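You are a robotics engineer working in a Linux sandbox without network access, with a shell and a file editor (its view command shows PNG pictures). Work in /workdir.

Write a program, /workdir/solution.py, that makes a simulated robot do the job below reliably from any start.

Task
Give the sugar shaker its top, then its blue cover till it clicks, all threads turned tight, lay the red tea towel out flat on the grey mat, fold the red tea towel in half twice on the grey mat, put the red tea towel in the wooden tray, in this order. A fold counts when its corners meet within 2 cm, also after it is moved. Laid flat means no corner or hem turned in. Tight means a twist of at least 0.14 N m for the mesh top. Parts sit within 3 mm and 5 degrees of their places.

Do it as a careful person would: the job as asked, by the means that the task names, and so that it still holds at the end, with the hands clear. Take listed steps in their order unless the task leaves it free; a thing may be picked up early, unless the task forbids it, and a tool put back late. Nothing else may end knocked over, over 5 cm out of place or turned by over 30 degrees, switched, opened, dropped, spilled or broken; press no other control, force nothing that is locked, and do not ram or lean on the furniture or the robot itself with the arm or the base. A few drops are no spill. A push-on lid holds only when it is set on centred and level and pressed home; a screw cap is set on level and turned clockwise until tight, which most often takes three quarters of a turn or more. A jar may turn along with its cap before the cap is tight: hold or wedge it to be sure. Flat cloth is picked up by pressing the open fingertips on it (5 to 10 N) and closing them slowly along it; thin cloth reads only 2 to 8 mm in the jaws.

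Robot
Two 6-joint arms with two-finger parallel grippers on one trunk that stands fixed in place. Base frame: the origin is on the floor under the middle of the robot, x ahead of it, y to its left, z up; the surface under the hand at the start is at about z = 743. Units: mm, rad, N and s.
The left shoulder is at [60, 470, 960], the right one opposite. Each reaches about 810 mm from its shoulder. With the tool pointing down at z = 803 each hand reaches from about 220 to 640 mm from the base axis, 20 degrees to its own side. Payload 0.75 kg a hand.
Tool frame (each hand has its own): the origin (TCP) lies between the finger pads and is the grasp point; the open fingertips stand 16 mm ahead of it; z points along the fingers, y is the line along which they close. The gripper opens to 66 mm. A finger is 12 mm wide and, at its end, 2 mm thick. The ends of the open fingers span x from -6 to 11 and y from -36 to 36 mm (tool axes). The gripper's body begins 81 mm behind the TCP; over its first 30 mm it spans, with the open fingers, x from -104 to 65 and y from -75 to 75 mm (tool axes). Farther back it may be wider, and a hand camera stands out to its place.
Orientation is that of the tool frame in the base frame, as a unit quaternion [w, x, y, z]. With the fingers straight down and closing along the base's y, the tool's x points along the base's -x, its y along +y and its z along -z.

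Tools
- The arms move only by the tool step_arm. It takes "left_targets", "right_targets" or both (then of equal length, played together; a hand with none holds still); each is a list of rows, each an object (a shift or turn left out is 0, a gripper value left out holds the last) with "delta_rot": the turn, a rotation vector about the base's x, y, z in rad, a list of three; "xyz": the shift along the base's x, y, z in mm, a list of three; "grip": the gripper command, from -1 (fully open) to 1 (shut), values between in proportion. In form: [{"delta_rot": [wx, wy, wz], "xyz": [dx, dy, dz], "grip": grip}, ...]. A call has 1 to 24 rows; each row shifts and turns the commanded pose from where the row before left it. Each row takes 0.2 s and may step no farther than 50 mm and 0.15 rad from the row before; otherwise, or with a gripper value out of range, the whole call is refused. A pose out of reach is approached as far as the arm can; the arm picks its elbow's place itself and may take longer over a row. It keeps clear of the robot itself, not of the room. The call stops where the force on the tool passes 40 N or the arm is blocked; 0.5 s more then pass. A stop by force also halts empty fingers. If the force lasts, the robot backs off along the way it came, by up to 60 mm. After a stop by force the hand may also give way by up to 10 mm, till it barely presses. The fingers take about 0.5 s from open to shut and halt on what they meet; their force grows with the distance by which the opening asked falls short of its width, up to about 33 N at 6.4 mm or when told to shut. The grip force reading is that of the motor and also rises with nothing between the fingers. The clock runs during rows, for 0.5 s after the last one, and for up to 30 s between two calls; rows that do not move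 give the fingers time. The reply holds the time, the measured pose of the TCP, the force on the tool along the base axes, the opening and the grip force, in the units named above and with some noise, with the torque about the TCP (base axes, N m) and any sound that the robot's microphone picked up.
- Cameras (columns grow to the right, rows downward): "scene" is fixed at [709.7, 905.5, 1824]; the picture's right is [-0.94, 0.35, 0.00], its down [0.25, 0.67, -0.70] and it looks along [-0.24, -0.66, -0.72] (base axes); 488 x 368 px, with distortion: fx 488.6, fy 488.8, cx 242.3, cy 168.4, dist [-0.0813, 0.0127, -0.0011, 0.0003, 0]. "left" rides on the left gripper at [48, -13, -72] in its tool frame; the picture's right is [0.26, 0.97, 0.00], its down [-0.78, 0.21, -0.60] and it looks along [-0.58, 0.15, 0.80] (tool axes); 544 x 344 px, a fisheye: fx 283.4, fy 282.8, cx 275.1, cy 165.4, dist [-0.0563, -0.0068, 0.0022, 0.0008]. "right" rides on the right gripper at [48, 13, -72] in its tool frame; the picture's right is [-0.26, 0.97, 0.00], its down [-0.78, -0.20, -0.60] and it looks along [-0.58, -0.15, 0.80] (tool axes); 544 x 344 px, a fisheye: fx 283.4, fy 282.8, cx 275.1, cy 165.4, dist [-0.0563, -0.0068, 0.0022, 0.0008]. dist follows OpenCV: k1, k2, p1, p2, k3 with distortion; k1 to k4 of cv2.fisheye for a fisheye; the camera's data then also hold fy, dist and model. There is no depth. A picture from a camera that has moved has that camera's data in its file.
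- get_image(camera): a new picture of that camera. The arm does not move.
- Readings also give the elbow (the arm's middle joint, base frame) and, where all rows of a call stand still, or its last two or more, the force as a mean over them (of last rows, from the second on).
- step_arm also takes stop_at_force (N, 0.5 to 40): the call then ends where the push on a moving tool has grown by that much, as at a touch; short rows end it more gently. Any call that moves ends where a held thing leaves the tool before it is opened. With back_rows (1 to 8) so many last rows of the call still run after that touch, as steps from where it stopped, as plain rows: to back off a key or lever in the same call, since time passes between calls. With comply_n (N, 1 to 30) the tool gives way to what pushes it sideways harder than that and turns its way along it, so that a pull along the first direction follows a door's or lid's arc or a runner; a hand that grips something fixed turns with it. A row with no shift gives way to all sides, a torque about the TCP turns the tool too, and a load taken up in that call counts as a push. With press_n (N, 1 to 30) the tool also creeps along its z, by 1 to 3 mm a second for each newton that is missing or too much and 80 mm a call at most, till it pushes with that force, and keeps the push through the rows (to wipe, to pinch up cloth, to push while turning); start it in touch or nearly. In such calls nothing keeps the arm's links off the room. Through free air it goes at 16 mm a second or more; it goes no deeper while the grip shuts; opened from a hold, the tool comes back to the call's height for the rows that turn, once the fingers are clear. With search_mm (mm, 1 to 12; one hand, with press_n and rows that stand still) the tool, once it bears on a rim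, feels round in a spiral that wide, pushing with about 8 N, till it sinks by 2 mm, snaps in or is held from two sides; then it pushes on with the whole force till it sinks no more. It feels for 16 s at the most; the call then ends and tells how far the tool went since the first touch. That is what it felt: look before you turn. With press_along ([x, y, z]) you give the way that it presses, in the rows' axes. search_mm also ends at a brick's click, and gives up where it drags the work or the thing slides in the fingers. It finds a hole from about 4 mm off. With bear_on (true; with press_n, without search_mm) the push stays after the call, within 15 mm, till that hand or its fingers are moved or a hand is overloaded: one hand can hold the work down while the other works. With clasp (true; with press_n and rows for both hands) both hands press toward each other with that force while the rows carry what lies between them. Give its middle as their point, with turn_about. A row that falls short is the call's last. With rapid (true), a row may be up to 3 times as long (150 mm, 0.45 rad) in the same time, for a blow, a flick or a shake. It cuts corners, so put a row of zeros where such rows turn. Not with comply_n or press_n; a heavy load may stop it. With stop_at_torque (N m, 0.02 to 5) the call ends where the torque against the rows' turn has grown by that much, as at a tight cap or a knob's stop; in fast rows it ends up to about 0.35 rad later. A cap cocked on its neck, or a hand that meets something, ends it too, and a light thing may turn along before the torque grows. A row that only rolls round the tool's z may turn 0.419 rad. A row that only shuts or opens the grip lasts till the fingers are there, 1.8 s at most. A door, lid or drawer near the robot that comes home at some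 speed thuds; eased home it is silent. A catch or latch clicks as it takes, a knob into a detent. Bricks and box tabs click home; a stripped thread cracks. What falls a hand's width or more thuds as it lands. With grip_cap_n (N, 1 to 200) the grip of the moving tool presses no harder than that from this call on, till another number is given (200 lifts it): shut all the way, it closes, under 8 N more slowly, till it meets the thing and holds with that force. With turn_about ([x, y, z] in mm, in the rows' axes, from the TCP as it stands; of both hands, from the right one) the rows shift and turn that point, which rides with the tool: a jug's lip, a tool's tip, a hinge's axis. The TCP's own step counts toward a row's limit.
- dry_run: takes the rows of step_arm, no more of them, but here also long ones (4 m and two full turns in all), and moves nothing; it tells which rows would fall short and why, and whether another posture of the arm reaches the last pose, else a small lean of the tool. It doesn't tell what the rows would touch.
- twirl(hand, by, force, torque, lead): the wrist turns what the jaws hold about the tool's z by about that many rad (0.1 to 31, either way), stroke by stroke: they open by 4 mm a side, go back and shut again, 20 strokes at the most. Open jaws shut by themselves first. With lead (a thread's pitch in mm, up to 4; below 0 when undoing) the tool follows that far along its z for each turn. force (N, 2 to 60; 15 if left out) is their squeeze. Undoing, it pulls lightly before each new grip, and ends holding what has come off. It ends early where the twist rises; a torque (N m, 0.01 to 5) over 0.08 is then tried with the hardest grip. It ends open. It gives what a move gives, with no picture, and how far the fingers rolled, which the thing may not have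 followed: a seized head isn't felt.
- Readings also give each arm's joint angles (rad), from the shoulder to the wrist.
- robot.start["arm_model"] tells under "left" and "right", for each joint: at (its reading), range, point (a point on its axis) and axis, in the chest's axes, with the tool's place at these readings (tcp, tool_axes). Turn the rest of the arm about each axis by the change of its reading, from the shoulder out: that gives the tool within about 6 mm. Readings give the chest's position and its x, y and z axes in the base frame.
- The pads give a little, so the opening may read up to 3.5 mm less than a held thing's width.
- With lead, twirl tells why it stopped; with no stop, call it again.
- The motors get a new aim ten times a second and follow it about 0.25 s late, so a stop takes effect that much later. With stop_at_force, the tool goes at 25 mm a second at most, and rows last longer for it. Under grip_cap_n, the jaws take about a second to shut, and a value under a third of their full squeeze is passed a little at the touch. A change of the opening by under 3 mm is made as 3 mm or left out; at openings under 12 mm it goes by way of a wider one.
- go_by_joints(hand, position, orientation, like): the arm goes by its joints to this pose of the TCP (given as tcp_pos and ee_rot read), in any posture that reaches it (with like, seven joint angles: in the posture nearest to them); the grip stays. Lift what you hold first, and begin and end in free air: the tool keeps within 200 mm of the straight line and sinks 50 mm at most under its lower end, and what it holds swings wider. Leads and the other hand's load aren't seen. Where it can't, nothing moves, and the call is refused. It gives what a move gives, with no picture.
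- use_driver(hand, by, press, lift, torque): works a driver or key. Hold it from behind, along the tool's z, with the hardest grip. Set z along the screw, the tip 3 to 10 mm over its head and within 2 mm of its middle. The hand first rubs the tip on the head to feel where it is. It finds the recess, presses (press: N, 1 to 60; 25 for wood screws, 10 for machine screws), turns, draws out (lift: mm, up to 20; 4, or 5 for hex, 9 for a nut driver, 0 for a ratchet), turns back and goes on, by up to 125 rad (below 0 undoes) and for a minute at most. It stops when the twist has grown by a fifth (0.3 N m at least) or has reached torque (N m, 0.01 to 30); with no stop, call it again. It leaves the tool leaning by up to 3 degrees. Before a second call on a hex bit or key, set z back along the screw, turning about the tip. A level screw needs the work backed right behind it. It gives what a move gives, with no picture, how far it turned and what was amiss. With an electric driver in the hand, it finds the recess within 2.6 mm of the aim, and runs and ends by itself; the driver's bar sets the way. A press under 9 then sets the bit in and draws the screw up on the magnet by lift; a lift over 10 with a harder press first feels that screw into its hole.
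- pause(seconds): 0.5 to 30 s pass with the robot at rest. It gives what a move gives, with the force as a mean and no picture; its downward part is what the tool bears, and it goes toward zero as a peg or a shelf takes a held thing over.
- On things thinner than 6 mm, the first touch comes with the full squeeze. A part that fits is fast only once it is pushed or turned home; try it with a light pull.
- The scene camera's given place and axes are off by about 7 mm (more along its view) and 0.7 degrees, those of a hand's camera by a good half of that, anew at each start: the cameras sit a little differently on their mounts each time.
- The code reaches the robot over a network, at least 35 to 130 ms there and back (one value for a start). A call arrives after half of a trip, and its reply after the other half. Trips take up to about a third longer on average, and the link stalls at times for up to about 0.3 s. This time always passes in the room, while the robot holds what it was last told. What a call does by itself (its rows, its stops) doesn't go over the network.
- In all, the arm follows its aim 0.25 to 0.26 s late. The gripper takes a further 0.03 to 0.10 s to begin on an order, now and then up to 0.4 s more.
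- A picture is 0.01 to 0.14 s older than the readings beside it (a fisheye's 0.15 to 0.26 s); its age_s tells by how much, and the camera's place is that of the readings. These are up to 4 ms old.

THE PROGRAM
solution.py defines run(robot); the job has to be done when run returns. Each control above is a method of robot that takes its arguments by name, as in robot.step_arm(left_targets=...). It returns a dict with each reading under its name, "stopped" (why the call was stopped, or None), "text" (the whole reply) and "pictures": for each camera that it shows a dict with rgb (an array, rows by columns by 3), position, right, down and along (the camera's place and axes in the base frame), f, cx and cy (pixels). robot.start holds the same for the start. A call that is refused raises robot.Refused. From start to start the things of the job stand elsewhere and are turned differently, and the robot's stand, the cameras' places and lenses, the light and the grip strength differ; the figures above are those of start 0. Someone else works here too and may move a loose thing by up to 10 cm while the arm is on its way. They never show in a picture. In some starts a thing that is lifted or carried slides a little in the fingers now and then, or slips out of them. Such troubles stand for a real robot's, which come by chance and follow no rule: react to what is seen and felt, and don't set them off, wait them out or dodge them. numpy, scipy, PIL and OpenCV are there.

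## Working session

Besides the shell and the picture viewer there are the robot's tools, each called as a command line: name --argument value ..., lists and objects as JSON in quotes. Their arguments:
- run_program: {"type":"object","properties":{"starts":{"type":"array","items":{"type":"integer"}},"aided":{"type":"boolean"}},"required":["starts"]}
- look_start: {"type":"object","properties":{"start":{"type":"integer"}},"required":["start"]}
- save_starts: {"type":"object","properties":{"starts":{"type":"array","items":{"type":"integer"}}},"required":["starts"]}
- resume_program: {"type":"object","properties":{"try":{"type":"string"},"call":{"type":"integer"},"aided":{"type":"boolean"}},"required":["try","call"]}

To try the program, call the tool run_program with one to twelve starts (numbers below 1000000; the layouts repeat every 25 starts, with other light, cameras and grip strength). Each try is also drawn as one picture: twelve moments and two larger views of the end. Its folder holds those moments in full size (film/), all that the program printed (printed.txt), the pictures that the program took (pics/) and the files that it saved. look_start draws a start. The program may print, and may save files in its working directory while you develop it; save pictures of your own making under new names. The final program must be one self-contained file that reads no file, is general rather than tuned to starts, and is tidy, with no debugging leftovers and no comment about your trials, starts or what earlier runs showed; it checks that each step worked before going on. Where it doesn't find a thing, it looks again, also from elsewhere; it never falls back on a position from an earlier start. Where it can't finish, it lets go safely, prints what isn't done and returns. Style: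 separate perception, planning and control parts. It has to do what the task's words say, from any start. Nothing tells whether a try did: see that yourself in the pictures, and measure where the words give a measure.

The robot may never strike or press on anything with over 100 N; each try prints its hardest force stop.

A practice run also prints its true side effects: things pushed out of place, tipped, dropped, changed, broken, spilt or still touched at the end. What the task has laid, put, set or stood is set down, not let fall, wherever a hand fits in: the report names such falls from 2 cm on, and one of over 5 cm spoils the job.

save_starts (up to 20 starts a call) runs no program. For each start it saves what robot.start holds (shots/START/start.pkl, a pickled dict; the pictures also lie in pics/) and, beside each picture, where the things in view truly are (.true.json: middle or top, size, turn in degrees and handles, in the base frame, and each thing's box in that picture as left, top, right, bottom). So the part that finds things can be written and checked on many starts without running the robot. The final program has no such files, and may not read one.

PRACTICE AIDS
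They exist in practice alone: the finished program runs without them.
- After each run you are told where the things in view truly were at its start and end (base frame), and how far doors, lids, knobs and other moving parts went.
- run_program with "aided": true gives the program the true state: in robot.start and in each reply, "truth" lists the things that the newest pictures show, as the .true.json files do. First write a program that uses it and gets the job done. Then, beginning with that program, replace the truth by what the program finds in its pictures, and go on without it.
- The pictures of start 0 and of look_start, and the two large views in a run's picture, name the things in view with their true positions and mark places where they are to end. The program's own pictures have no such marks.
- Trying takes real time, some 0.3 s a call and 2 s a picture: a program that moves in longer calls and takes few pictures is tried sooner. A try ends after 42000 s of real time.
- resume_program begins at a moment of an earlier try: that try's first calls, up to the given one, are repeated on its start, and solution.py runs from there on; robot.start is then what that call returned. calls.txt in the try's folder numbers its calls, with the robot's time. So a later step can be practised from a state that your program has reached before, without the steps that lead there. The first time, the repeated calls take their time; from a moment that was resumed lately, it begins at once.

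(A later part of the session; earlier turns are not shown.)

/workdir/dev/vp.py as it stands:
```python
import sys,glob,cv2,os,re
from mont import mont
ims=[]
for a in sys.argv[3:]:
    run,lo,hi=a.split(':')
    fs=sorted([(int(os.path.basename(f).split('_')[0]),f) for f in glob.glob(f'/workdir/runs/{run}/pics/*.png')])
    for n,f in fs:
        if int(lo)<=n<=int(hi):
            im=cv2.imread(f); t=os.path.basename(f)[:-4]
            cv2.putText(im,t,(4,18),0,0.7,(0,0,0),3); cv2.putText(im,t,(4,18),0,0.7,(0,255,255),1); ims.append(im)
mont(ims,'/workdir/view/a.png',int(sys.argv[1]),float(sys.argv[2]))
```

```bash
cd /workdir; sed -n 1,270p src/65_shaker.py; sed -n 345,540p src/65_shaker.py
```

```text
# ======================================================================================
# Planning: finding and moving the shaker's parts
# ======================================================================================

EASY_REACH = 695.0


def carrying_height(part):
    """Low, yet so high that a part that slips falls clear of the fingers and is not dragged over."""
    return max(30.0, part.grip_depth + 15) * UP


def beyond_mat(rig, point):
    """How far a point lies outside the mat's edges."""
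    return np.max(np.abs(carry(inverse(mat_frame(rig.calibration.mat)), point)[:2]) - MAT_SIZE / 2)


def foot_at(rig, part, point):
    """The place of the part's foot when it stands at this point of the table or the mat."""
    return at_height(point, part.level + (MAT_Z if beyond_mat(rig, point) < 10 else TABLE_Z))


def work_place(rig):
    """A place on the mat that both hands reach from straight above."""
    return np.array([rig.calibration.mat[0] - MAT_SIZE[0] / 2 + 55, 0.0, MAT_Z])


def staging_place(rig, hand):
    mat = rig.calibration.mat
    return np.array([work_place(rig)[0] + 50, np.clip(SIDE[hand] * 150, mat[1] - 195, mat[1] + 195), MAT_Z])


def relay_place(rig):
    return work_place(rig) + [115.0, 0.0, 0.0]


def parking_place(rig, found):
    """Where the can was found, or as near to there as is clear of the mat and in easy reach."""
    arm = rig.arms[nearest_hand(rig, found)]
    off_corner = rig.calibration.mat[:2] + (MAT_SIZE / 2 + 55) * [1, SIDE[arm.hand]]
    for place in np.linspace(found, at_height(off_corner, TABLE_Z), 20):
        if arm.distance(place) < EASY_REACH and beyond_mat(rig, place) > 45:
            break
    return place


def upright(arm, point):
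    return tool_pose(np.zeros(3), arm.bearing(point))


def search_targets(rig, parts, hints):
    """Where to look for a part: the hints, what the scene camera suggests, then the rest of the table."""
    yield from hints
    retire(rig, HANDS)
    scene, landmark = rig.look("scene"), TOP if parts[0] is CAN else parts[0]
    for pair in zip(*(spot_part([scene], part, TABLE_AREA)[:2] for part in (landmark, parts[0]))):
        yield from pair
    for x, y in itertools.product((660.0, 420.0), (-300.0, 300.0, -100.0, 100.0, -500.0, 500.0)):
        yield np.array([x, y, TABLE_Z])


def find_part(rig, parts, hints):
    """Looks for one of the parts; gives which it is and the place of its foot."""
    searched = []
    for target in search_targets(rig, parts, hints):
        if any(length((target - done)[:2]) < 90 for done in searched):
            continue
        for _ in range(2):
            hand = nearest_hand(rig, target)
            if rig.arms[hand].distance(target) > 830:
                break
            searched.append(target)
            retire(rig, [other(hand)])
            rise(rig, [hand], 890.0)
            cameras = [look_down(rig, {hand: target}, 270.0, swing)[0] for swing in (-0.25, 0.25)]
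            match = match_parts(cameras, parts, target, work_place(rig) if TOP in parts else None)
            if match is None:
                break
            part, target, sure = match
            if sure:
                return part, foot_at(rig, part, target)
    raise Failure(f"the {parts[0].name} was not found")


def measure_part(cameras, part, foot, spread=(4, 4, 1.5)):
    """The frame of a part whose place is nearly known; less of its outline is asked of a view from the side."""
    pose, score = fit_part(cameras, part, foot, spread)
    steepness = max(unit(camera.position - foot - part.height * UP)[2] for camera in cameras)
    if score < np.interp(steepness, (0.2, 0.6), (SIDE_ON_FIT, GOOD_FIT)):
        raise Failure(f"the {part.name} is not where it was")
    return pose


def grasp_pose(part, foot, axes):
    """The fingers on both sides of a part, their ends its grip depth below its top."""
    axes = axes[:3, :3]
    pad, lowest = axes @ [min(5.0, 0.5 + 15 * abs(axes[2, 0])), 0.0, 9.0], (axes @ [10.0, 0.0, 15.5])[2]
    return frame(at_height(foot - pad, foot[2] + part.height - part.grip_depth - lowest), axes)


def holds_part(arm):
    return 50.0 < arm.opening < 58.0


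def seat_in_hand(rig, hand, part, seat):
    """The place of a held part's foot in the tool's frame, measured anew, and its tilt."""
    if not holds_part(rig.arms[hand]):
        raise Failure(f"the {part.name} slipped out of the fingers")
    camera, tool = rig.look(hand, hide_arms=False), rig.arms[hand].pose
    pose = measure_part([camera], part, carry(tool, seat), (4, 4, 5, 0.04, 0.04))
    return carry(inverse(tool), pose[:3, 3]), np.arccos(pose[2, 2])


def close_on_part(rig, hand, part, foot, axes):
    """Centres the open fingers on the part between them and shuts them; gives its foot in the tool's frame."""
    arm = rig.arms[hand]
    foot = at_height(measure_part([rig.look(hand)], part, foot)[:3, 3], foot[2])
    if pose_gap(arm.pose, grasp_pose(part, foot, axes))[0] > 2.0:
        rig.settle({hand: grasp_pose(part, foot, axes)}, tolerance=2.0, speed=50.0)
    seat = carry(inverse(arm.pose), foot) * [1, 0, 1]
    rig.hold_still([hand], [SHUT, None])
    if not holds_part(arm):
        raise Failure(f"the fingers missed the {part.name}")
    return seat


def grip_part(rig, hand, part, foot, axes, roll=0.0):
    """Takes hold of a part after close looks; gives its foot in the tool's frame, and its shape as it lay."""
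    back = -axes[:3, 2]
    clear = part.grip_depth / back[2]
    rig.move({hand: shifted(grasp_pose(part, foot, axes), (clear + 70) * back)}, grip=OPEN, speed=240.0)
    if roll:
        rig.roll(hand, roll)
        axes = axes[:3, :3] @ turn(roll * UP)
    rig.move({hand: shifted(grasp_pose(part, foot, axes), (clear + 14) * back)}, speed=120.0, rest=3)
    camera = rig.look(hand)
    if part in (TOP, COVER) and lies_overturned(camera, part, foot):
        part = OVERTURNED[part.name]
    foot = at_height(measure_part([camera], part, foot)[:3, 3], foot[2])
    pose = grasp_pose(part, foot, axes)
    if rig.settle({hand: shifted(pose, (clear + 8) * back)}, speed=60.0) < 7:
        rig.move({hand: pose}, speed=60.0, rest=2)
    if pose_gap(rig.arms[hand].pose, pose)[0] > 7:
        raise Failure(f"the fingers did not get round the {part.name}")
    return close_on_part(rig, hand, part, foot, axes), part


def holding(axes, seat, foot):
    """The pose with these axes that brings a held part's foot to a place."""
    return frame(foot - axes[:3, :3] @ seat, axes[:3, :3])


def carry_part(rig, hand, part, route, **options):
    rig.move({hand: route}, **options)
    if not holds_part(rig.arms[hand]):
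        raise Failure(f"the {part.name} slipped out of the fingers")
    rig.arms[hand].confirm(route)


def release_part(rig, hand, part):
    arm = rig.arms[hand]
    rig.hold_still([hand], [OPEN])
    back = -arm.pose[:3, 2]
    rig.move({hand: shifted(arm.pose, (part.grip_depth / max(back[2], 0.4) + 20) * back)}, speed=100.0, rest=2)


def lower_till_borne(rig, hand):
    """Lowers a hand till what it holds stands on something; gives how far it sank."""
    arm = rig.arms[hand]
    heights = [arm.position[2]]
    for _ in range(3):
        rig.hold_still([hand], [None] * 12, press_n=5.0, press_along=DOWN)
        heights.append(arm.position[2])
        if heights[-2] - heights[-1] < 4:
            break
    rig.move({hand: arm.pose})
    return heights[0] - heights[-1]


def set_down(rig, hand, part, seat, foot):
    axes = rig.arms[hand].pose
    rig.move({hand: holding(axes, seat, foot + 8 * UP)}, speed=80.0, rest=1)
    rig.move({hand: holding(axes, seat, foot - 1.5 * UP)}, speed=40.0, rest=2)
    if part.level > 0 and lower_till_borne(rig, hand) > 15:
        raise Failure(f"the can is no longer under the {part.name}")
    release_part(rig, hand, part)


def carrying_route(rig, arm, part, foot, goal):
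    """Three places, round what lies beside the mat, with the tool's axes at the least lean that reaches them all."""
    near, far = sorted((foot, goal), key=lambda place: place[0])
    mat = rig.calibration.mat
    corner = np.array([min(far[0], mat[0] + 160), mat[1] + SIDE[arm.hand] * 205, max(near[2], far[2])])
    if (far[1] - corner[1]) * (near[1] - corner[1]) > 0:
        corner = (near + far) / 2
    twist = -0.3 if length((near - relay_place(rig))[:2]) < 30 else 0.7
    for lean in np.arange(0.0, 1.0, 0.05):
        ends = [arm.bearing(near) + SIDE[arm.hand] * twist * (lean > 0.5), arm.bearing(far)]
        route = [(place, tool_pose(np.zeros(3), azimuth, lean))
                 for place, azimuth in zip((near, corner, far), np.linspace(*ends, 3))]
        poses = [shifted(grasp_pose(part, *station), z * UP) for station in route for z in (0, 45)]
        if all(map(arm.reaches, poses)):
            break
    if max(arm.joints_for(pose)[1] for pose in poses) > 1:
        raise Failure(f"the {part.name} is out of reach")
    return route if near is foot else route[::-1]


def move_part(rig, part, foot, goal):
    """Carries a part low over the table, or over the can if that is in the way; both hands may take a turn."""
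    if foot[1] * goal[1] < 0 and min(abs(foot[1]), abs(goal[1])) > 25:
        relay = foot_at(rig, part, relay_place(rig))
        move_part(rig, part, foot, relay)
        foot = relay
    hand = nearest_hand(rig, max((foot, goal), key=lambda place: abs(place[1])))
    arm = rig.arms[hand]
    retire(rig, [other(hand)])
    rise(rig, [hand], 890.0)
    first, *route = carrying_route(rig, arm, part, foot, goal)
    passes_can = part in (TOP, COVER) and length(np.linspace(route[0][0], [foot, goal]) - work_place(rig)).min() < 75
    height = (COVER_ON_TOP.level + 25) * UP if passes_can else carrying_height(part)
    seat, part = grip_part(rig, hand, part, *first)
    carry_part(rig, hand, part, shifted(arm.pose, height), speed=100.0)
    carry_part(rig, hand, part, [holding(axes, seat, place + height) for place, axes in route], speed=150.0, rest=3)
    set_down(rig, hand, part, seat_in_hand(rig, hand, part, seat)[0], goal)
    if part.level > 0:
        measure_part([rig.look(hand)], part, goal)


def turn_over(rig, hand, part, seat):
    """Passes a part that is held upside down to the other hand, which stands it on the mat."""
    giver, taker = rig.arms[hand], rig.arms[other(hand)]
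    carry_part(rig, hand, part, shifted(giver.pose, 160 * UP), speed=150.0)
    carry_part(rig, hand, part, giver.sweep(facing(hand, relay_place(rig) + 180 * UP, np.pi / 2)), speed=150.0, rest=2)
    axes = tool_pose(np.zeros(3), SIDE[hand] * np.pi / 2, np.pi / 2, SIDE[hand] * np.pi / 2)
    grip = holding(axes, seat, carry(giver.pose, seat - part.height * UP))
    far, near = (shifted(grip, -gap * axes[:3, 2]) for gap in (100.0, 45.0))
    rig.settle({taker.hand: taker.sweep(far) + [near]}, grip=OPEN)
    rig.move({taker.hand: grip}, speed=60.0, rest=1)
    rig.hold_still([taker.hand], [SHUT, None])
    keeper, idle = (taker, giver) if holds_part(taker) else (giver, taker)
    release_part(rig, idle.hand, part)
    rig.move({idle.hand: idle.sweep(rest_pose(idle.hand))})
    place = staging_place(rig, keeper.hand)
    above = holding(upright(keeper, place), seat, place + 160 * UP)
    carry_part(rig, keeper.hand, part, keeper.sweep(above), speed=150.0)
    set_down(rig, keeper.hand, part, seat, place)


def put_back(rig):
    """Lowers what a hand still holds onto whatever is under it, lets go and lifts the hands."""
    for arm in sorted(rig.arms.values(), key=lambda arm: (holds_part(arm), -arm.pose[2, 2])):
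        if holds_part(arm) and not holds_part(rig.arms[other(arm.hand)]):
            lower_till_borne(rig, arm.hand)
        if arm.opening < FULL_OPENING - 3:
            rig.hold_still([arm.hand], [OPEN])
        if arm.position[2] < 890:
            rig.move({arm.hand: shifted(arm.pose, -60 * arm.pose[:3, 2])}, speed=100.0)
    rise(rig, HANDS, 900.0)


def stand_up(rig, middle, angle):
    """Stands the fallen shaker on the mat, or lays it there if the hand cannot get behind it; gives the place."""
    arm = rig.arms[nearest_hand(rig, middle)]
    hand, goal = arm.hand, staging_place(rig, arm.hand)
    start = tool_pose(middle, angle, -0.45)
    route = [tool_pose(goal + 53 * UP, arm.bearing(goal) - SIDE[hand] * swing, lean)
             for swing, lean in ((0.0, 0.0), (0.95, 0.2), (0.95, np.pi / 2 - 0.45))]
    if not all(arm.reaches(shifted(start, shift)) for shift in (np.zeros(3), -75 * start[:3, 2])):

WOUND_BACK = -2.75
TIGHT_TORQUE = 0.3
STEEPEST_TILT = 0.14
SCREWING_LIFT = 48.0
DRIFT_PER_NEWTON = 0.38


def swung(arm, point):
    """The tool's axes after the whole arm has swung to a point, which leaves the wrist's roll as it is."""
    return turn((arm.bearing(point) - arm.bearing(arm.position)) * UP) @ arm.pose[:3, :3]


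def return_part(rig, hand, part, seat, foot):
    """Takes a part that is held over the shaker back to where it stood."""
    arm = rig.arms[hand]
    if holds_part(arm):
        high = MAT_Z + COVER_ON_TOP.level + 40
        places = at_height(carry(arm.pose, seat), high), at_height(foot, high), foot + carrying_height(part)
        rig.move({hand: [holding(swung(arm, place), seat, place) for place in places]}, speed=150.0)


def set_on(rig, hand, part, foot, base, base_foot, roll=0.0):
    """Takes a part from straight above and sets it centred on the base part; gives its foot in the tool's frame."""
    arm = rig.arms[hand]
    seat, shape = grip_part(rig, hand, part, foot, upright(arm, foot), roll)
    if shape is not part:
        turn_over(rig, hand, part, seat)
        raise Failure(f"the {part.name} lay upside down")
    axes, mouth = swung(arm, base_foot), base_foot + base.height * UP
    sideways = axes[:3, 1] * np.sign(axes[:3, 1] @ (foot - mouth))
    try:
        carry_part(rig, hand, part, holding(axes, seat, at_height(foot, mouth[2] + 30)), speed=150.0)
        cameras = []
        hull = [32 * level_direction(angle) + z * UP for angle in np.arange(0, 6.2, 0.4) for z in (-3, part.height + 3)]
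        for side in (1, -1):
            carry_part(rig, hand, part, holding(axes, seat, mouth + 35 * UP + 68 * side * sideways - 8 * axes[:3, 0]),
                       speed=150.0, rest=3)
            cameras.append(rig.look(hand))
            cameras[-1].mask(carry(arm.pose, seat) + hull)
        mouth = measure_part(cameras, base, base_foot, (8, 8, 1.5))[:3, 3] + base.height * UP
        carry_part(rig, hand, part, holding(axes, seat, mouth + 25 * UP), speed=120.0, rest=3)
        seat, tilt = seat_in_hand(rig, hand, part, seat)
        if tilt > STEEPEST_TILT or length(seat[:2]) > 5:
            raise Failure(f"the {part.name} slid in the fingers")
    except Failure:
        return_part(rig, hand, part, seat, foot)
        raise
    rig.settle({hand: holding(axes, seat, mouth + 8 * UP)}, tolerance=1.0, speed=60.0)
    rig.move({hand: holding(axes, seat, mouth - 4 * UP)}, speed=30.0)
    return seat


def steady_can(rig, helper, axis):
    """Takes the lifted can from the side; gives the poses by which the hand can leave again."""
    grip = frame(at_height(axis, MAT_Z + SCREWING_LIFT + 36), facing(helper, np.zeros(3), 1.5)[:3, :3])
    grip = shifted(grip, -4 * grip[:3, 2])
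    ready = shifted(grip, -85 * grip[:3, 2])
    away = shifted(ready, [0, SIDE[helper] * 60, 110])
    rig.move({helper: [away, ready]}, grip=OPEN, speed=240.0)
    rig.settle({helper: shifted(grip, -50 * grip[:3, 2])}, tolerance=2.0, speed=100.0)
    rig.move({helper: grip}, speed=80.0)
    rig.hold_still([helper], [SHUT, None])
    return [ready, away]


def screwing_stroke(rig, hand, seat):
    """Takes a new hold of the top and turns it; gives its foot in the tool's frame and whether it is tight."""
    arm = rig.arms[hand]
    foot, place = carry(arm.pose, seat), arm.position
    rig.hold_still([hand], [OPEN])
    rig.roll(hand, WOUND_BACK - arm.joints[5])
    rig.move({hand: frame(place, arm.pose[:3, :3])}, speed=50.0, rest=2)
    foot = measure_part([rig.look(hand, hide_arms=False)], TOP, foot, (3, 3, 5, 0.04, 0.04))[:3, 3]
    axes = upright(arm, foot)[:3, :3] @ turn(WOUND_BACK * UP)
    rig.settle({hand: grasp_pose(TOP, foot, axes)}, tolerance=2.0, speed=50.0)
    seat = carry(inverse(arm.pose), foot) * [1, 0, 1]
    rig.hold_still([hand], [SHUT, None])
    if not holds_part(arm):
        raise Failure("the fingers missed the mesh top")
    rig.roll(hand, -2 * WOUND_BACK, 0.15, stop_at_torque=TIGHT_TORQUE / 2)
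    for _ in range(40):
        if arm.moment[2] > TIGHT_TORQUE or arm.joints[5] > -WOUND_BACK - 0.1:
            break
        rig.roll(hand, 0.03)
    return seat, arm.moment[2] > TIGHT_TORQUE


def screw_on_top(rig, base, foot, hints):
    """Starts the top on the standing can, lifts both, and turns it tight while the other hand holds the can."""
    hand, helper = "right", "left"
    arm, staging = rig.arms[hand], staging_place(rig, hand)
    if base is CAN:
        seat = set_on(rig, hand, TOP, fetch_part(rig, [TOP], [staging], hints)[1], CAN, foot, WOUND_BACK)
    else:
        retire(rig, [helper])
        seat = grip_part(rig, hand, TOP, foot, upright(arm, foot), WOUND_BACK)[0]
    rig.hold_still([hand], [None] * 3, press_n=6.0)
    rig.roll(hand, -2 * WOUND_BACK, 0.25, press_n=6.0)
    carry_part(rig, hand, TOP, shifted(arm.pose, SCREWING_LIFT * UP), speed=80.0, rest=2)
    way_out = steady_can(rig, helper, carry(arm.pose, seat))
    caught, tight = holds_part(rig.arms[helper]), False
    for _ in range(3 * caught):
        seat, tight = screwing_stroke(rig, hand, seat)
        if tight:
            break
    rig.hold_still([helper], [OPEN])
    rig.move({helper: way_out})
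    if not caught:
        return_part(rig, hand, TOP, seat, staging)
    if not tight:
        raise Failure("the mesh top did not screw tight")
    foot = foot_at(rig, TOP_ON_CAN, foot)
    set_down(rig, hand, TOP, seat_in_hand(rig, hand, TOP, seat)[0], foot)
    pose = measure_part([rig.look(hand)], TOP, foot, (4, 4, 5, 0.04, 0.04))
    if pose[2, 3] > foot[2] + 4.5:
        raise Failure("the mesh top does not sit down on the can")
    return foot_at(rig, TOP_ON_CAN, pose[:3, 3])


def press_till_click(rig, hand, foot):
    """Presses the cover's middle with two fingertips, harder and harder, till it is heard to click."""
    arm, face = rig.arms[hand], foot + COVER.height * UP
    axes, outward = upright(arm, face), level_direction(arm.bearing(face))
    rig.settle({hand: tip_pose(face + 12 * UP, axes)}, grip=grip_for(30.0), speed=80.0)
    rig.move({hand: tip_pose(face - UP, axes)}, speed=40.0)
    for force in (10.0, 15.0, 20.0, 25.0, 30.0):
        rows = [{"xyz": (-DRIFT_PER_NEWTON * 5.0 / 2 * outward).tolist()}] * 2 + [{"xyz": [0.0, 0.0, 0.0]}] * 3
        rig.send({hand: rows}, press_n=force)
        if rig.clicked:
            break
    rig.move({hand: arm.pose})
    rig.move({hand: shifted(arm.pose, 25 * UP)}, speed=80.0)
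    rig.hold_still([hand], [OPEN])


def sits_level(camera, foot):
    """Whether the cover has sunk onto the top, and has not caught on its rim."""
    pose, score = fit_part([camera], COVER, foot + UP, (4, 4, 5, 0.04, 0.04))
    return score > GOOD_FIT and np.arccos(pose[2, 2]) < STEEPEST_TILT and pose[2, 3] < foot[2] + 4.5


def click_on_cover(rig, base, foot, hints):
    hand = "left"
    arm, staging = rig.arms[hand], staging_place(rig, hand)
    if base is TOP_ON_CAN:
        cover = fetch_part(rig, [COVER], [staging], hints)[1]
        rig.clicked = False
        seat = set_on(rig, hand, COVER, cover, TOP, foot)
    else:
        retire(rig, [other(hand)])
        rig.clicked = False
        seat = grip_part(rig, hand, COVER_ON_TOP, foot, upright(arm, foot), 1.2)[0]
    rig.hold_still([hand], [None] * 4, press_n=8.0)
    foot = foot_at(rig, COVER_ON_TOP, carry(arm.pose, seat))
    rig.move({hand: arm.pose}, rest=2)
    if base is TOP_ON_CAN and not rig.clicked and not sits_level(rig.look(hand), foot):
        return_part(rig, hand, COVER, seat, staging)
        raise Failure("the blue cover did not sit level on the top")
    release_part(rig, hand, COVER)
    if not rig.clicked:
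        foot = measure_part([rig.look(hand)], COVER, foot + UP, (4, 4, 5, 0.04, 0.04))[:3, 3]
        press_till_click(rig, hand, foot)
    if not rig.clicked:
        raise Failure("the blue cover did not click")


def assemble_shaker(rig):
    """Assembles the shaker on the mat and takes it back to where its can was found."""
    place = work_place(rig)
    _, can, found = fetch_part(rig, [CAN], [place])
    home = parking_place(rig, found)

    def shaker(parts, foot, count):
        """Its uppermost part and that part's foot; after a setback it is looked for and brought back."""
        return fetch_part(rig, parts, [place, place], [place])[:2] if count else (parts[0], foot)

    def staged(count):
        """Where a setback may have left a loose part."""
        return [staging_place(rig, hand) for hand in HANDS] if count else []

    def add_top(count):
        return screw_on_top(rig, *shaker([CAN, TOP_ON_CAN], can, count), staged(count)[::-1] + [home])

    def add_cover(count):
        click_on_cover(rig, *shaker([TOP_ON_CAN, COVER_ON_TOP], top, count), staged(count))
        if fetch_part(rig, [COVER_ON_TOP, TOP_ON_CAN], [home, place], [place])[0] is TOP_ON_CAN:
            raise Failure("the blue cover came off")

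    try:
        top = persist(rig, add_top, 8)
        persist(rig, add_cover, 8)
    except Failure:
        fetch_part(rig, [COVER_ON_TOP, TOP_ON_CAN, CAN], [home] * 3, [place])
        raise
```

View /workdir/runs/145_start1042/film.png

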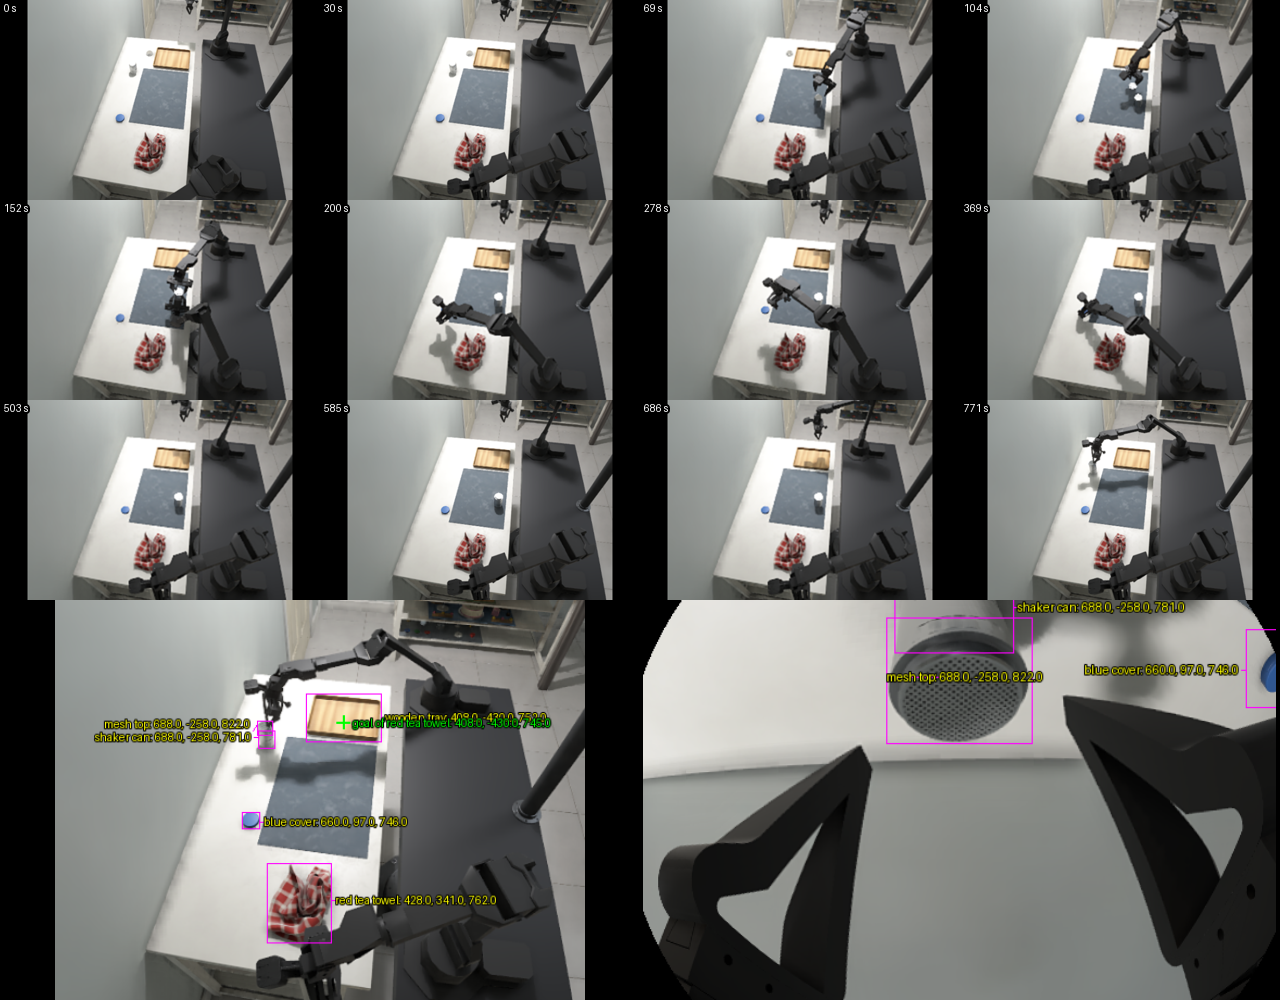

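```bash
cd /workdir; ls runs/145_start1042; sed -n 172,215p runs/145_start1042/calls.txt | cut -c1-330; cat src/50_control.py; cat runs/145_start1042/pics/178_left.json | head -c 900
```

```text
calls.txt
film
film.png
pics
printed.txt
solution.py
172 236.9 s step_arm
173 237.0 s get_image
174 238.3 s step_arm
175 239.5 s step_arm
176 240.7 s step_arm
177 241.9 s step_arm
178 243.1 s step_arm
179 244.1 s step_arm
180 246.9 s step_arm
181 247.0 s get_image
182 249.0 s step_arm
183 249.1 s get_image
184 251.2 s step_arm
185 252.9 s step_arm
186 253.0 s get_image
187 254.3 s step_arm
188 255.5 s step_arm
189 256.9 s step_arm
190 258.1 s step_arm
191 259.3 s step_arm
192 261.9 s step_arm
193 261.9 s get_image
194 263.9 s step_arm
195 264.0 s get_image
196 266.3 s step_arm
197 268.1 s step_arm
198 268.1 s get_image
199 269.4 s step_arm
200 270.8 s step_arm
201 272.0 s step_arm
202 273.2 s step_arm
203 275.8 s step_arm
204 275.9 s get_image
205 277.9 s step_arm
206 277.9 s get_image
207 280.0 s step_arm
208 281.8 s step_arm
209 281.9 s get_image
210 283.2 s step_arm
211 284.4 s step_arm
212 285.5 s step_arm
213 286.7 s step_arm
214 288.1 s step_arm
215 289.3 s step_arm

# ======================================================================================
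# Control
# ======================================================================================

OPEN, SHUT = -1.0, 1.0
FULL_OPENING = 66.0
ROW_TIME = 0.2
PRESS_LEAD = 10.0
DOWN = [0.0, 0.0, -1.0]


def grip_for(opening):
    return float(np.clip(1 - 2 * opening / FULL_OPENING, OPEN, SHUT))


def read_pose(reply, hand):
    w, x, y, z = reply[hand + "_ee_rot"]
    return frame(reply[hand + "_tcp_pos"], Rotation.from_quat([x, y, z, w]).as_matrix())


class Arm:
    """One arm: its true pose, and commands that make up for its joints' friction and sag."""

    def __init__(self, hand, calibration):
        self.hand, self.calibration, self.chain = hand, calibration, calibration.chains[hand]
        self.lead = np.zeros(6)
        self.joints = None
        self.hold = None

    def read(self, reply):
        self.joints = np.array(reply[self.hand + "_joint angles"])[Chain.JOINTS]
        self.reading = read_pose(reply, self.hand)
        self.opening = reply[self.hand + "_grip_width"]
        self.squeeze = reply[self.hand + "_grasp_force"]
        self.moment = np.array(reply[self.hand + "_moment"])

    @property
    def pose(self):
        return self.calibration.correction(self.hand, self.joints) @ self.reading

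    @property
    def position(self):
        return self.pose[:3, 3]

    @property
    def tip(self):
        return carry(self.pose, TIP)

    def balls(self):
        """Centres and radii of balls that together enclose the arm."""
        joints = self.chain.links(self.joints + self.calibration.offsets[self.hand])[2]
        links = np.vstack([np.linspace(joints[1], joints[2], 7), np.linspace(joints[2], joints[4], 7)])
        return (np.vstack([links, carry(self.pose, HAND_BALLS[:, :3])]),
                np.r_[np.full(7, 65.0), np.full(7, 50.0), HAND_BALLS[:, 3]])

    def bearing(self, point):
        """The direction from this arm's shoulder to a point."""
        return heading(np.asarray(point)[:2] - self.chain.shoulder[:2])

    def distance(self, point):
        return length(np.asarray(point)[:2] - self.chain.shoulder[:2])

    def joints_for(self, goal):
        """Joint angles for a pose in the usual posture, and the miss in mm."""
        waist = self.chain.home[0] + self.chain.axes[0, 2] * wrap(self.bearing(goal[:3, 3])
                                                                  - self.bearing(self.chain.points[4]))
        return self.chain.solve(goal, np.array([waist, 0.4, 1.5, 0.0, 1.1, 0.0]))

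    def reaches(self, goal):
        joints, miss = self.joints_for(goal)
        return miss < 0.5 and joints[1] < 1.14 and joints[2] > 0.6 and abs(joints[5]) < 2.9

    def sweep(self, goal):
        """Poses on the way to a goal along which all joints turn evenly, so that the wrist does not flip over."""
        way = np.linspace(self.joints, self.joints_for(goal)[0], 9)
        return [self.chain.pose(joints) for joints in way[1:-1]] + [goal]

    def confirm(self, goal):
        """Fails if the tool has ended far from a pose, or from the last of a list."""
        distance, angle = pose_gap(self.pose, goal[-1] if isinstance(goal, list) else goal)
        if distance > 35 or angle > 0.5:
            raise Failure(f"the {self.hand} arm did not get where it was sent")

    def leaned(self, tip, axes):
        """The pose with the fingertips at a point, leaned outward from these axes as far as the reach asks."""
        hinge = np.cross(level_direction(self.bearing(tip)), UP)
        for lean in np.arange(0.0, 1.7, 0.05):
            pose = tip_pose(tip, turn(hinge * lean) @ axes[:3, :3])
            if self.reaches(pose):
                return pose
        raise Failure(f"a place is out of the {self.hand} arm's reach")

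    def friction_and_sag(self, joints):
        radius = self.distance(self.chain.links(joints)[2][4])
        return (np.array([0.0025, 0.008 + 2.3e-5 * radius, 0.007, 0.0015, 0.003, 0.002]),
                np.array([0.0, 0.004 - 3.7e-5 * radius, -0.005, 0.0, 0.0, 0.0]))

    def rebase(self, push):
        """Notes that the robot has set its commanded pose this far beyond the measured one."""
        command = self.chain.solve(shifted(self.chain.pose(self.joints), push), self.joints)[0]
        self.lead = command - self.joints - self.friction_and_sag(self.joints)[1]

    def rows(self, poses):
        """The shifts and turns, one for each pose, that take the tool through these true poses."""
        offsets = self.calibration.offsets[self.hand]
        joints, lead = self.joints, self.lead
        aim = self.chain.pose(joints + lead + self.friction_and_sag(joints)[1])
        steps = []
        for pose in poses:
            wanted = self.chain.solve(pose, joints + offsets)[0] - offsets
            friction, sag = self.friction_and_sag(wanted)
            lead = np.clip(lead + (wanted - joints) * np.maximum(friction / 0.002, 1.0), -friction, friction)
            command = self.chain.pose(wanted + lead + sag)
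            steps.append(np.r_[command[:3, 3] - aim[:3, 3], turn_vector(command[:3, :3] @ aim[:3, :3].T)])
            joints, aim = wanted, command
        self.plan = (self.joints, joints, lead)
        return np.array(steps)

    def review(self):
        """Updates the joints' lead after the planned rows have run."""
        before, wanted, lead = self.plan
        friction = self.friction_and_sag(wanted)[0]
        moved = self.joints - before
        sliding = (np.abs(moved) > 0.004) & (moved * lead > 0)
        self.lead = np.where(sliding, np.sign(lead) * friction,
                             np.clip(lead + wanted - self.joints, -friction, friction))


class Rig:
    """Both arms and the cameras, in true base coordinates."""

    def __init__(self, robot):
        self.robot, start = robot, robot.start
        chest = np.array(start["chest position"])
        chains = {hand: Chain(start["arm_model"][hand], chest) for hand in HANDS}
        seats = {hand: inverse(read_pose(start, hand)) @ Camera(start["pictures"][hand]).pose for hand in HANDS}
        self.calibration = Calibration(chains, seats)
        self.arms = {hand: Arm(hand, self.calibration) for hand in HANDS}
        self.steady = True
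        self.clicked = False
        self.note(start)

    def call(self, control, **arguments):
        try:
            return getattr(self.robot, control)(**arguments)
        except self.robot.Refused as refusal:
            raise Failure(f"the robot refused a call: {refusal}") from refusal

    def note(self, reply):
        self.clicked |= any(line.startswith("heard") and ("snap" in line or "click" in line)
                            for line in reply.get("text", "").splitlines())
        for arm in self.arms.values():
            arm.read(reply)
        return reply

    def pause(self, seconds=0.5):
        self.steady = True
        return self.note(self.call("pause", seconds=seconds))

    def shot(self, name):
        """An uncorrected picture with the joint angles that go with it."""
        if not self.steady:
            self.pause()
        camera = Camera(self.call("get_image", camera=name)["pictures"][name])
        if name == "scene":
            return name, camera, None
        camera.mask_fingers(camera.pose @ inverse(self.calibration.seat(name)), self.arms[name].opening)
        return name, camera, self.arms[name].joints

    def look(self, name, hide_arms=True):
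        camera = self.calibration.corrected(*self.shot(name))
        for hand in HANDS:
            if hide_arms and hand != name:
                camera.mask_balls(*self.arms[hand].balls())
        return camera

    def send(self, rows, **options):
        """Plays rows (lists of dicts by hand) in as many calls as needed; ends at a stop."""
        count = len(next(iter(rows.values())))
        self.steady = False
        for first in range(0, count, 24):
            targets = {hand + "_targets": part[first:first + 24] for hand, part in rows.items()}
            reply = self.note(self.call("step_arm", **targets, **options))
            if reply["stopped"]:
                break
        for arm in (self.arms[hand] for hand in rows):
            if reply["stopped"]:
                arm.rebase(np.zeros(3))
            elif "press_n" in options:
                arm.rebase(PRESS_LEAD * unit(options.get("press_along", arm.reading[:3, 2])))
        return reply

    def move(self, goals, speed=200.0, grip=None, rest=0, **options):
        """Moves hands in straight lines to a pose each, or through equally long lists of poses."""
        routes = {hand: [self.arms[hand].pose] + (goal if isinstance(goal, list) else [goal])
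                  for hand, goal in goals.items()}
        poses = {hand: [] for hand in routes}
        for leg in range(1, len(next(iter(routes.values())))):
            gaps = np.array([pose_gap(route[leg - 1], route[leg]) for route in routes.values()]).max(0)
            count = max(1, int(np.ceil(max(gaps[0] / (speed * ROW_TIME), gaps[1] / min(0.13, speed / 600)) - 0.1)))
            for hand, route in routes.items():
                poses[hand] += [blend(route[leg - 1], route[leg], (k + 1) / count) for k in range(count)]
        steps = {hand: self.arms[hand].rows(part) for hand, part in poses.items()}
        sizes = np.max([np.maximum(length(part[:, :3]) / 49.0, length(part[:, 3:]) / 0.147)
                        for part in steps.values()], axis=0)
        rows = {hand: [] for hand in steps}
        for hand, part in steps.items():
            for step, pieces in zip(part, np.maximum(np.ceil(sizes), 1).astype(int)):
                row = {"xyz": (step[:3] / pieces).tolist(), "delta_rot": (step[3:] / pieces).tolist()}
                rows[hand] += [row] * pieces
            rows[hand] += [{"xyz": [0.0, 0.0, 0.0]}] * rest
            if grip is not None:
                rows[hand] = [dict(row, grip=grip) for row in rows[hand]]
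        reply = self.send(rows, **options)
        for hand in routes:
            if not reply["stopped"] and "press_n" not in options:
                self.arms[hand].review()
        self.steady = rest >= 2 and not reply["stopped"]
        return reply

    def settle(self, goals, tolerance=1.5, speed=200.0, grip=None):
        """Moves hands to poses and corrects what is left of the way; gives the largest miss in mm."""
        for attempt in range(4):
            self.move(goals, speed=speed if attempt == 0 else 50.0, grip=grip, rest=2)
            gaps = {hand: pose_gap(self.arms[hand].pose, goal[-1] if isinstance(goal, list) else goal)
                    for hand, goal in goals.items()}
            misses = {hand: max(gap[0], 100 * gap[1]) for hand, gap in gaps.items()}
            goals = {hand: goal[-1] if isinstance(goal, list) else goal
                     for hand, goal in goals.items() if misses[hand] > tolerance}
            if not goals:
                break
        return max(misses.values())

    def roll(self, hand, angle, step=0.4, **options):
        """Turns a tool about its own axis; positive is clockwise as the hand sees it."""
        count = max(1, int(np.ceil(abs(angle) / step)))
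        row = {"delta_rot": (self.arms[hand].reading[:3, 2] * angle / count).tolist()}
        return self.send({hand: [row] * count}, **options)

    def untangle(self, hand, pose):
        """Takes an arm in free air to a pose by its joints, which restores the usual posture."""
        arm = self.arms[hand]
        x, y, z, w = Rotation.from_matrix(pose[:3, :3]).as_quat()
        like = np.insert(arm.joints_for(pose)[0], 2, 0.0)
        self.note(self.call("go_by_joints", hand=hand, position=pose[:3, 3].tolist(), orientation=[w, x, y, z],
                            like=like.tolist()))
        self.steady = False
        arm.rebase(np.zeros(3))

    def hold_still(self, hands, grips, **options):
        """Rows without a shift, one for each grip value (None keeps the grip)."""
        rows = [{"xyz": [0.0, 0.0, 0.0]} if grip is None else {"grip": grip} for grip in grips]
        return self.send({hand: rows for hand in hands}, **options)
{"position": [566.2, 139.4, 794.8], "right": [0.3405, 0.9195, -0.1964], "down": [0.2371, 0.1182, 0.9642], "along": [0.9099, -0.3748, -0.1777], "f": 283.4, "cx": 275.1, "cy": 165.4, "fy": 282.8, "dist": [-0.0563, -0.0068, 0.0022, 0.0008], "model": "fisheye", "age_s": 0.201}
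```

```bash
cd /workdir/dev; python3 vp.py 4 0.7 145_start1049:3:28; cp ../view/a.png ../view/b.png; python3 vp.py 3 0.8 145_start1042:165:204; sed -n 1,95p ../src/10_camera.py; ls ../runs/145_start1049/pics | grep png | tr '\n' ' '
```

```text
# ======================================================================================
# Perception: cameras and pictures
# ======================================================================================

class Camera:
    """One picture together with the lens and the place it was taken from."""

    def __init__(self, picture):
        self.rgb = np.asarray(picture["rgb"], np.float32)
        axes = np.array([picture["right"], picture["down"], picture["along"]]).T
        self.pose = frame(picture["position"], Rotation.from_matrix(axes).as_matrix())
        self.focal = np.array([picture["f"], picture.get("fy", picture["f"])])
        self.centre = np.array([picture["cx"], picture["cy"]])
        self.dist = np.array(picture.get("dist", np.zeros(5)), float)
        self.fisheye = picture.get("model") == "fisheye"
        self.clear = np.ones(self.rgb.shape[:2], np.float32)

    @property
    def position(self):
        return self.pose[:3, 3]

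    def placed(self, pose):
        camera = copy.copy(self)
        camera.pose = pose
        return camera

    def project(self, points):
        local, k = (np.asarray(points, float) - self.position) @ self.pose[:3, :3], self.dist
        if self.fisheye:
            radius = np.hypot(local[..., 0], local[..., 1]) + 1e-9
            angle = np.arctan2(radius, local[..., 2])
            square = np.minimum(angle * angle, 2.6)
            gain = 1 + square * (k[0] + square * (k[1] + square * (k[2] + square * k[3])))
            xy = local[..., :2] * (angle * gain / radius)[..., None]
        else:
            xy = local[..., :2] / np.maximum(local[..., 2:], 1.0)
            x, y = xy[..., 0], xy[..., 1]
            square = np.minimum(x * x + y * y, 2.0)
            gain = 1 + square * (k[0] + square * (k[1] + square * k[4]))
            xy = xy * gain[..., None] + np.stack([2 * k[2] * x * y + k[3] * (square + 2 * x * x),
                                                  k[2] * (square + 2 * y * y) + 2 * k[3] * x * y], -1)
        return xy * self.focal + self.centre

    def sees(self, pixels):
        """Whether these pixels lie in the picture and are not hidden by the robot."""
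        return sample(self.clear, pixels) > 0.99

    def mask(self, points):
        """Marks what the hull of these points hides."""
        pixels = np.clip(self.project(points), -3000, 3000).astype(np.int32)
        self.clear = cv2.fillPoly(self.clear.copy(), [cv2.convexHull(pixels)], 0.0)

    def mask_fingers(self, tool, opening):
        """Marks the lens's dark rim and the fingers of the tool that carries this camera."""
        self.clear = cv2.circle(np.zeros_like(self.clear), tuple(self.centre.astype(int).tolist()),
                                int(0.95 * self.focal[0]), 1.0, -1)
        edges = np.vstack([np.linspace(a, b, 5) for a, b in itertools.combinations(FINGER_HULL, 2)])
        for side in (1, -1):
            self.mask(carry(tool, (edges + [0, opening / 2, 0]) * [1, side, 1]))

    def mask_balls(self, centres, radii):
        for centre, radius in zip(centres, radii):
            sight = unit(centre - self.position)
            if sight @ self.pose[:3, 2] > 0.2:
                across = radius * unit(np.cross(sight, [0.01, 0.02, 1.0]))
                self.mask([centre + turn(sight * angle) @ across for angle in np.arange(0, 6.2, 0.52)])


def disc(radius):
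    return cv2.getStructuringElement(cv2.MORPH_ELLIPSE, (2 * int(radius) + 1,) * 2)


def sample(image, pixels):
    """Interpolated values of an image at pixels of any array shape; 0 outside of it."""
    pixels = np.asarray(pixels, np.float32)
    flat = np.clip(pixels.reshape(-1, 2), -9, 9999)
    padded = np.vstack([flat, np.zeros((-len(flat) % 512 or (0 if len(flat) else 512), 2), np.float32)])
    values = cv2.remap(image, padded.reshape(-1, 512, 2), None, cv2.INTER_LINEAR)
    return values.reshape(len(padded), -1)[:len(flat)].reshape(pixels.shape[:-1] + image.shape[2:])


class Grid:
    """A level raster over the table: rows run along x, columns along y."""

    def __init__(self, area, step):
        self.origin, self.step = np.array([area[0], area[2]]), step
        self.xy = np.stack(np.meshgrid(np.arange(area[0], area[1], step), np.arange(area[2], area[3], step),
                                       indexing="ij"), -1)

    def cell(self, points):
        """Column and row of points."""
        return ((np.asarray(points)[..., :2] - self.origin) / self.step)[..., ::-1]

    def place(self, cells):
000_left.png 000_right.png 000_scene.png 003_scene.png 005_left.png 006_right.png 009_left.png 010_right.png 012_left.png 013_right.png 015_left.png 017_right.png 019_left.png 020_right.png 022_left.png 023_right.png 026_left.png 027_right.png 031_scene.png 033_left.png 034_right.png 037_left.png 038_right.png 040_left.png 041_right.png 043_left.png 044_right.png 047_left.png 048_right.png 050_left.png 051_right.png 053_left.png 054_right.png 
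```

View /workdir/view/b.png

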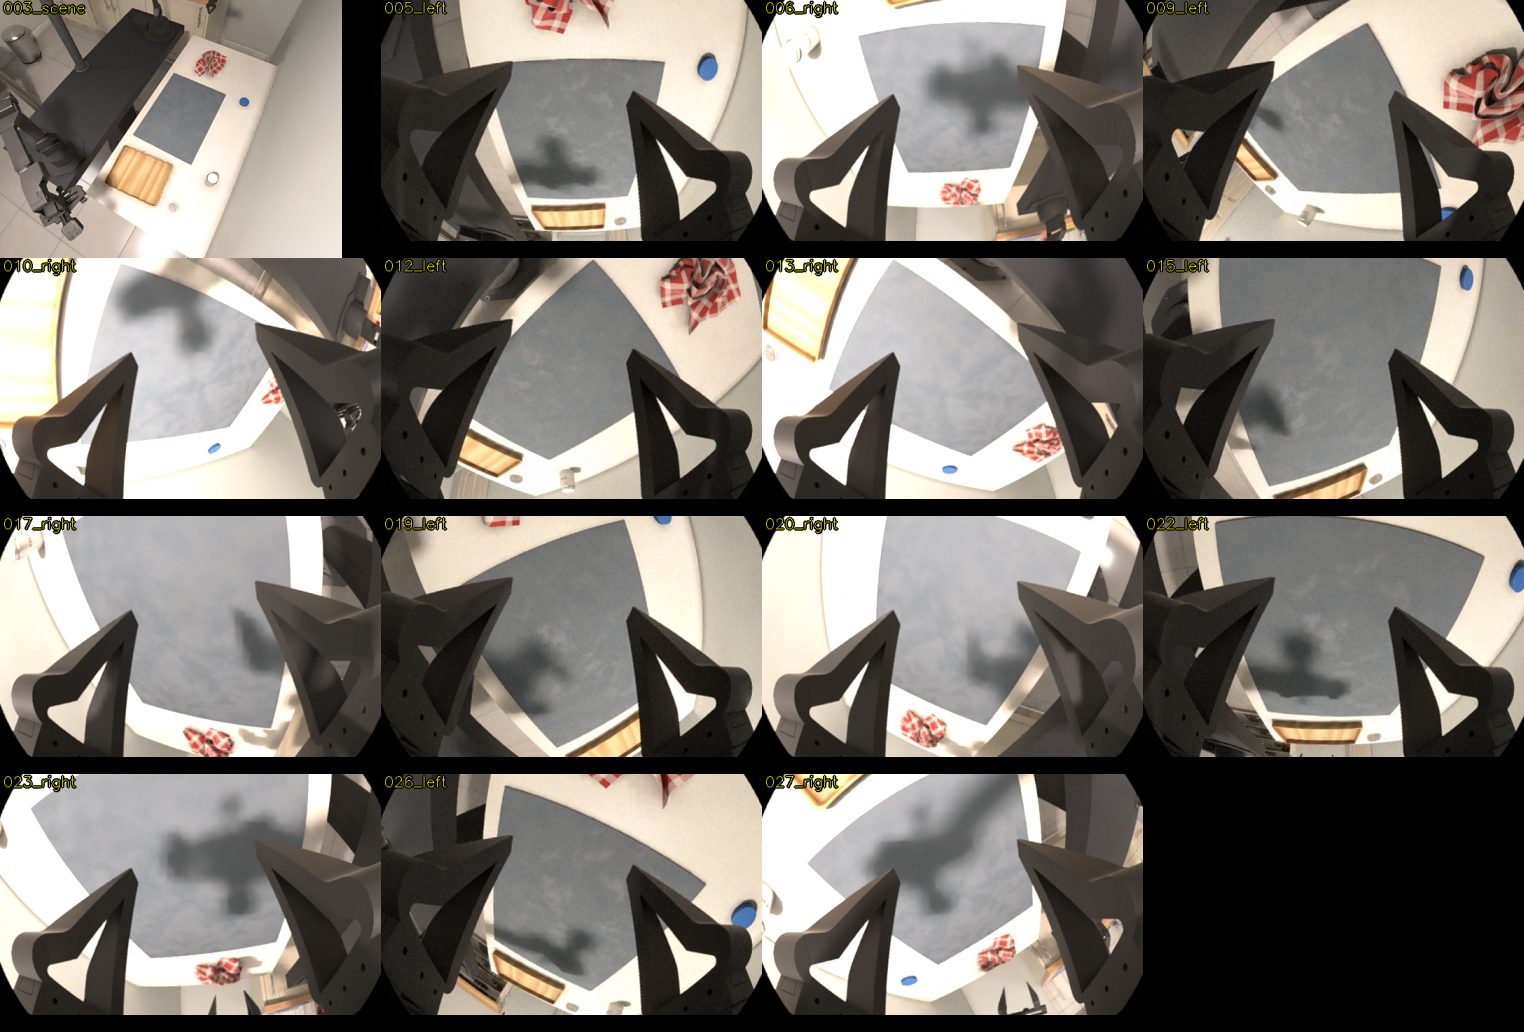

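View /workdir/view/a.png

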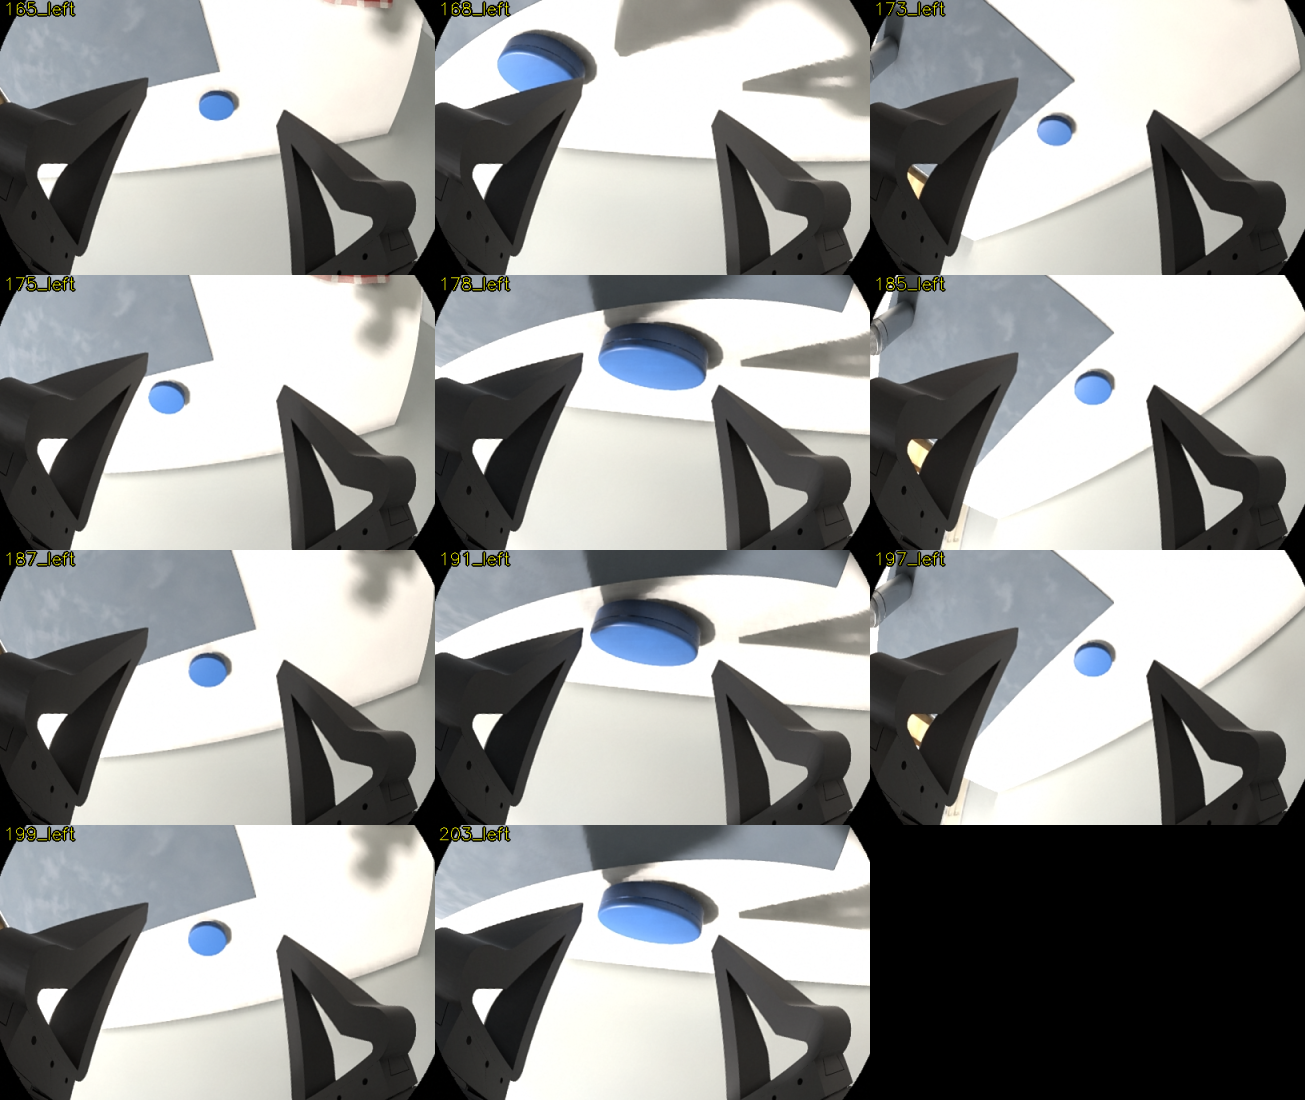

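save_starts --starts '[1042,1049]'

```text
shots/1042: start.pkl, pics/000_scene.true.json, pics/000_right.true.json, pics/000_left.true.json
shots/1049: start.pkl, pics/000_scene.true.json, pics/000_right.true.json, pics/000_left.true.json
```

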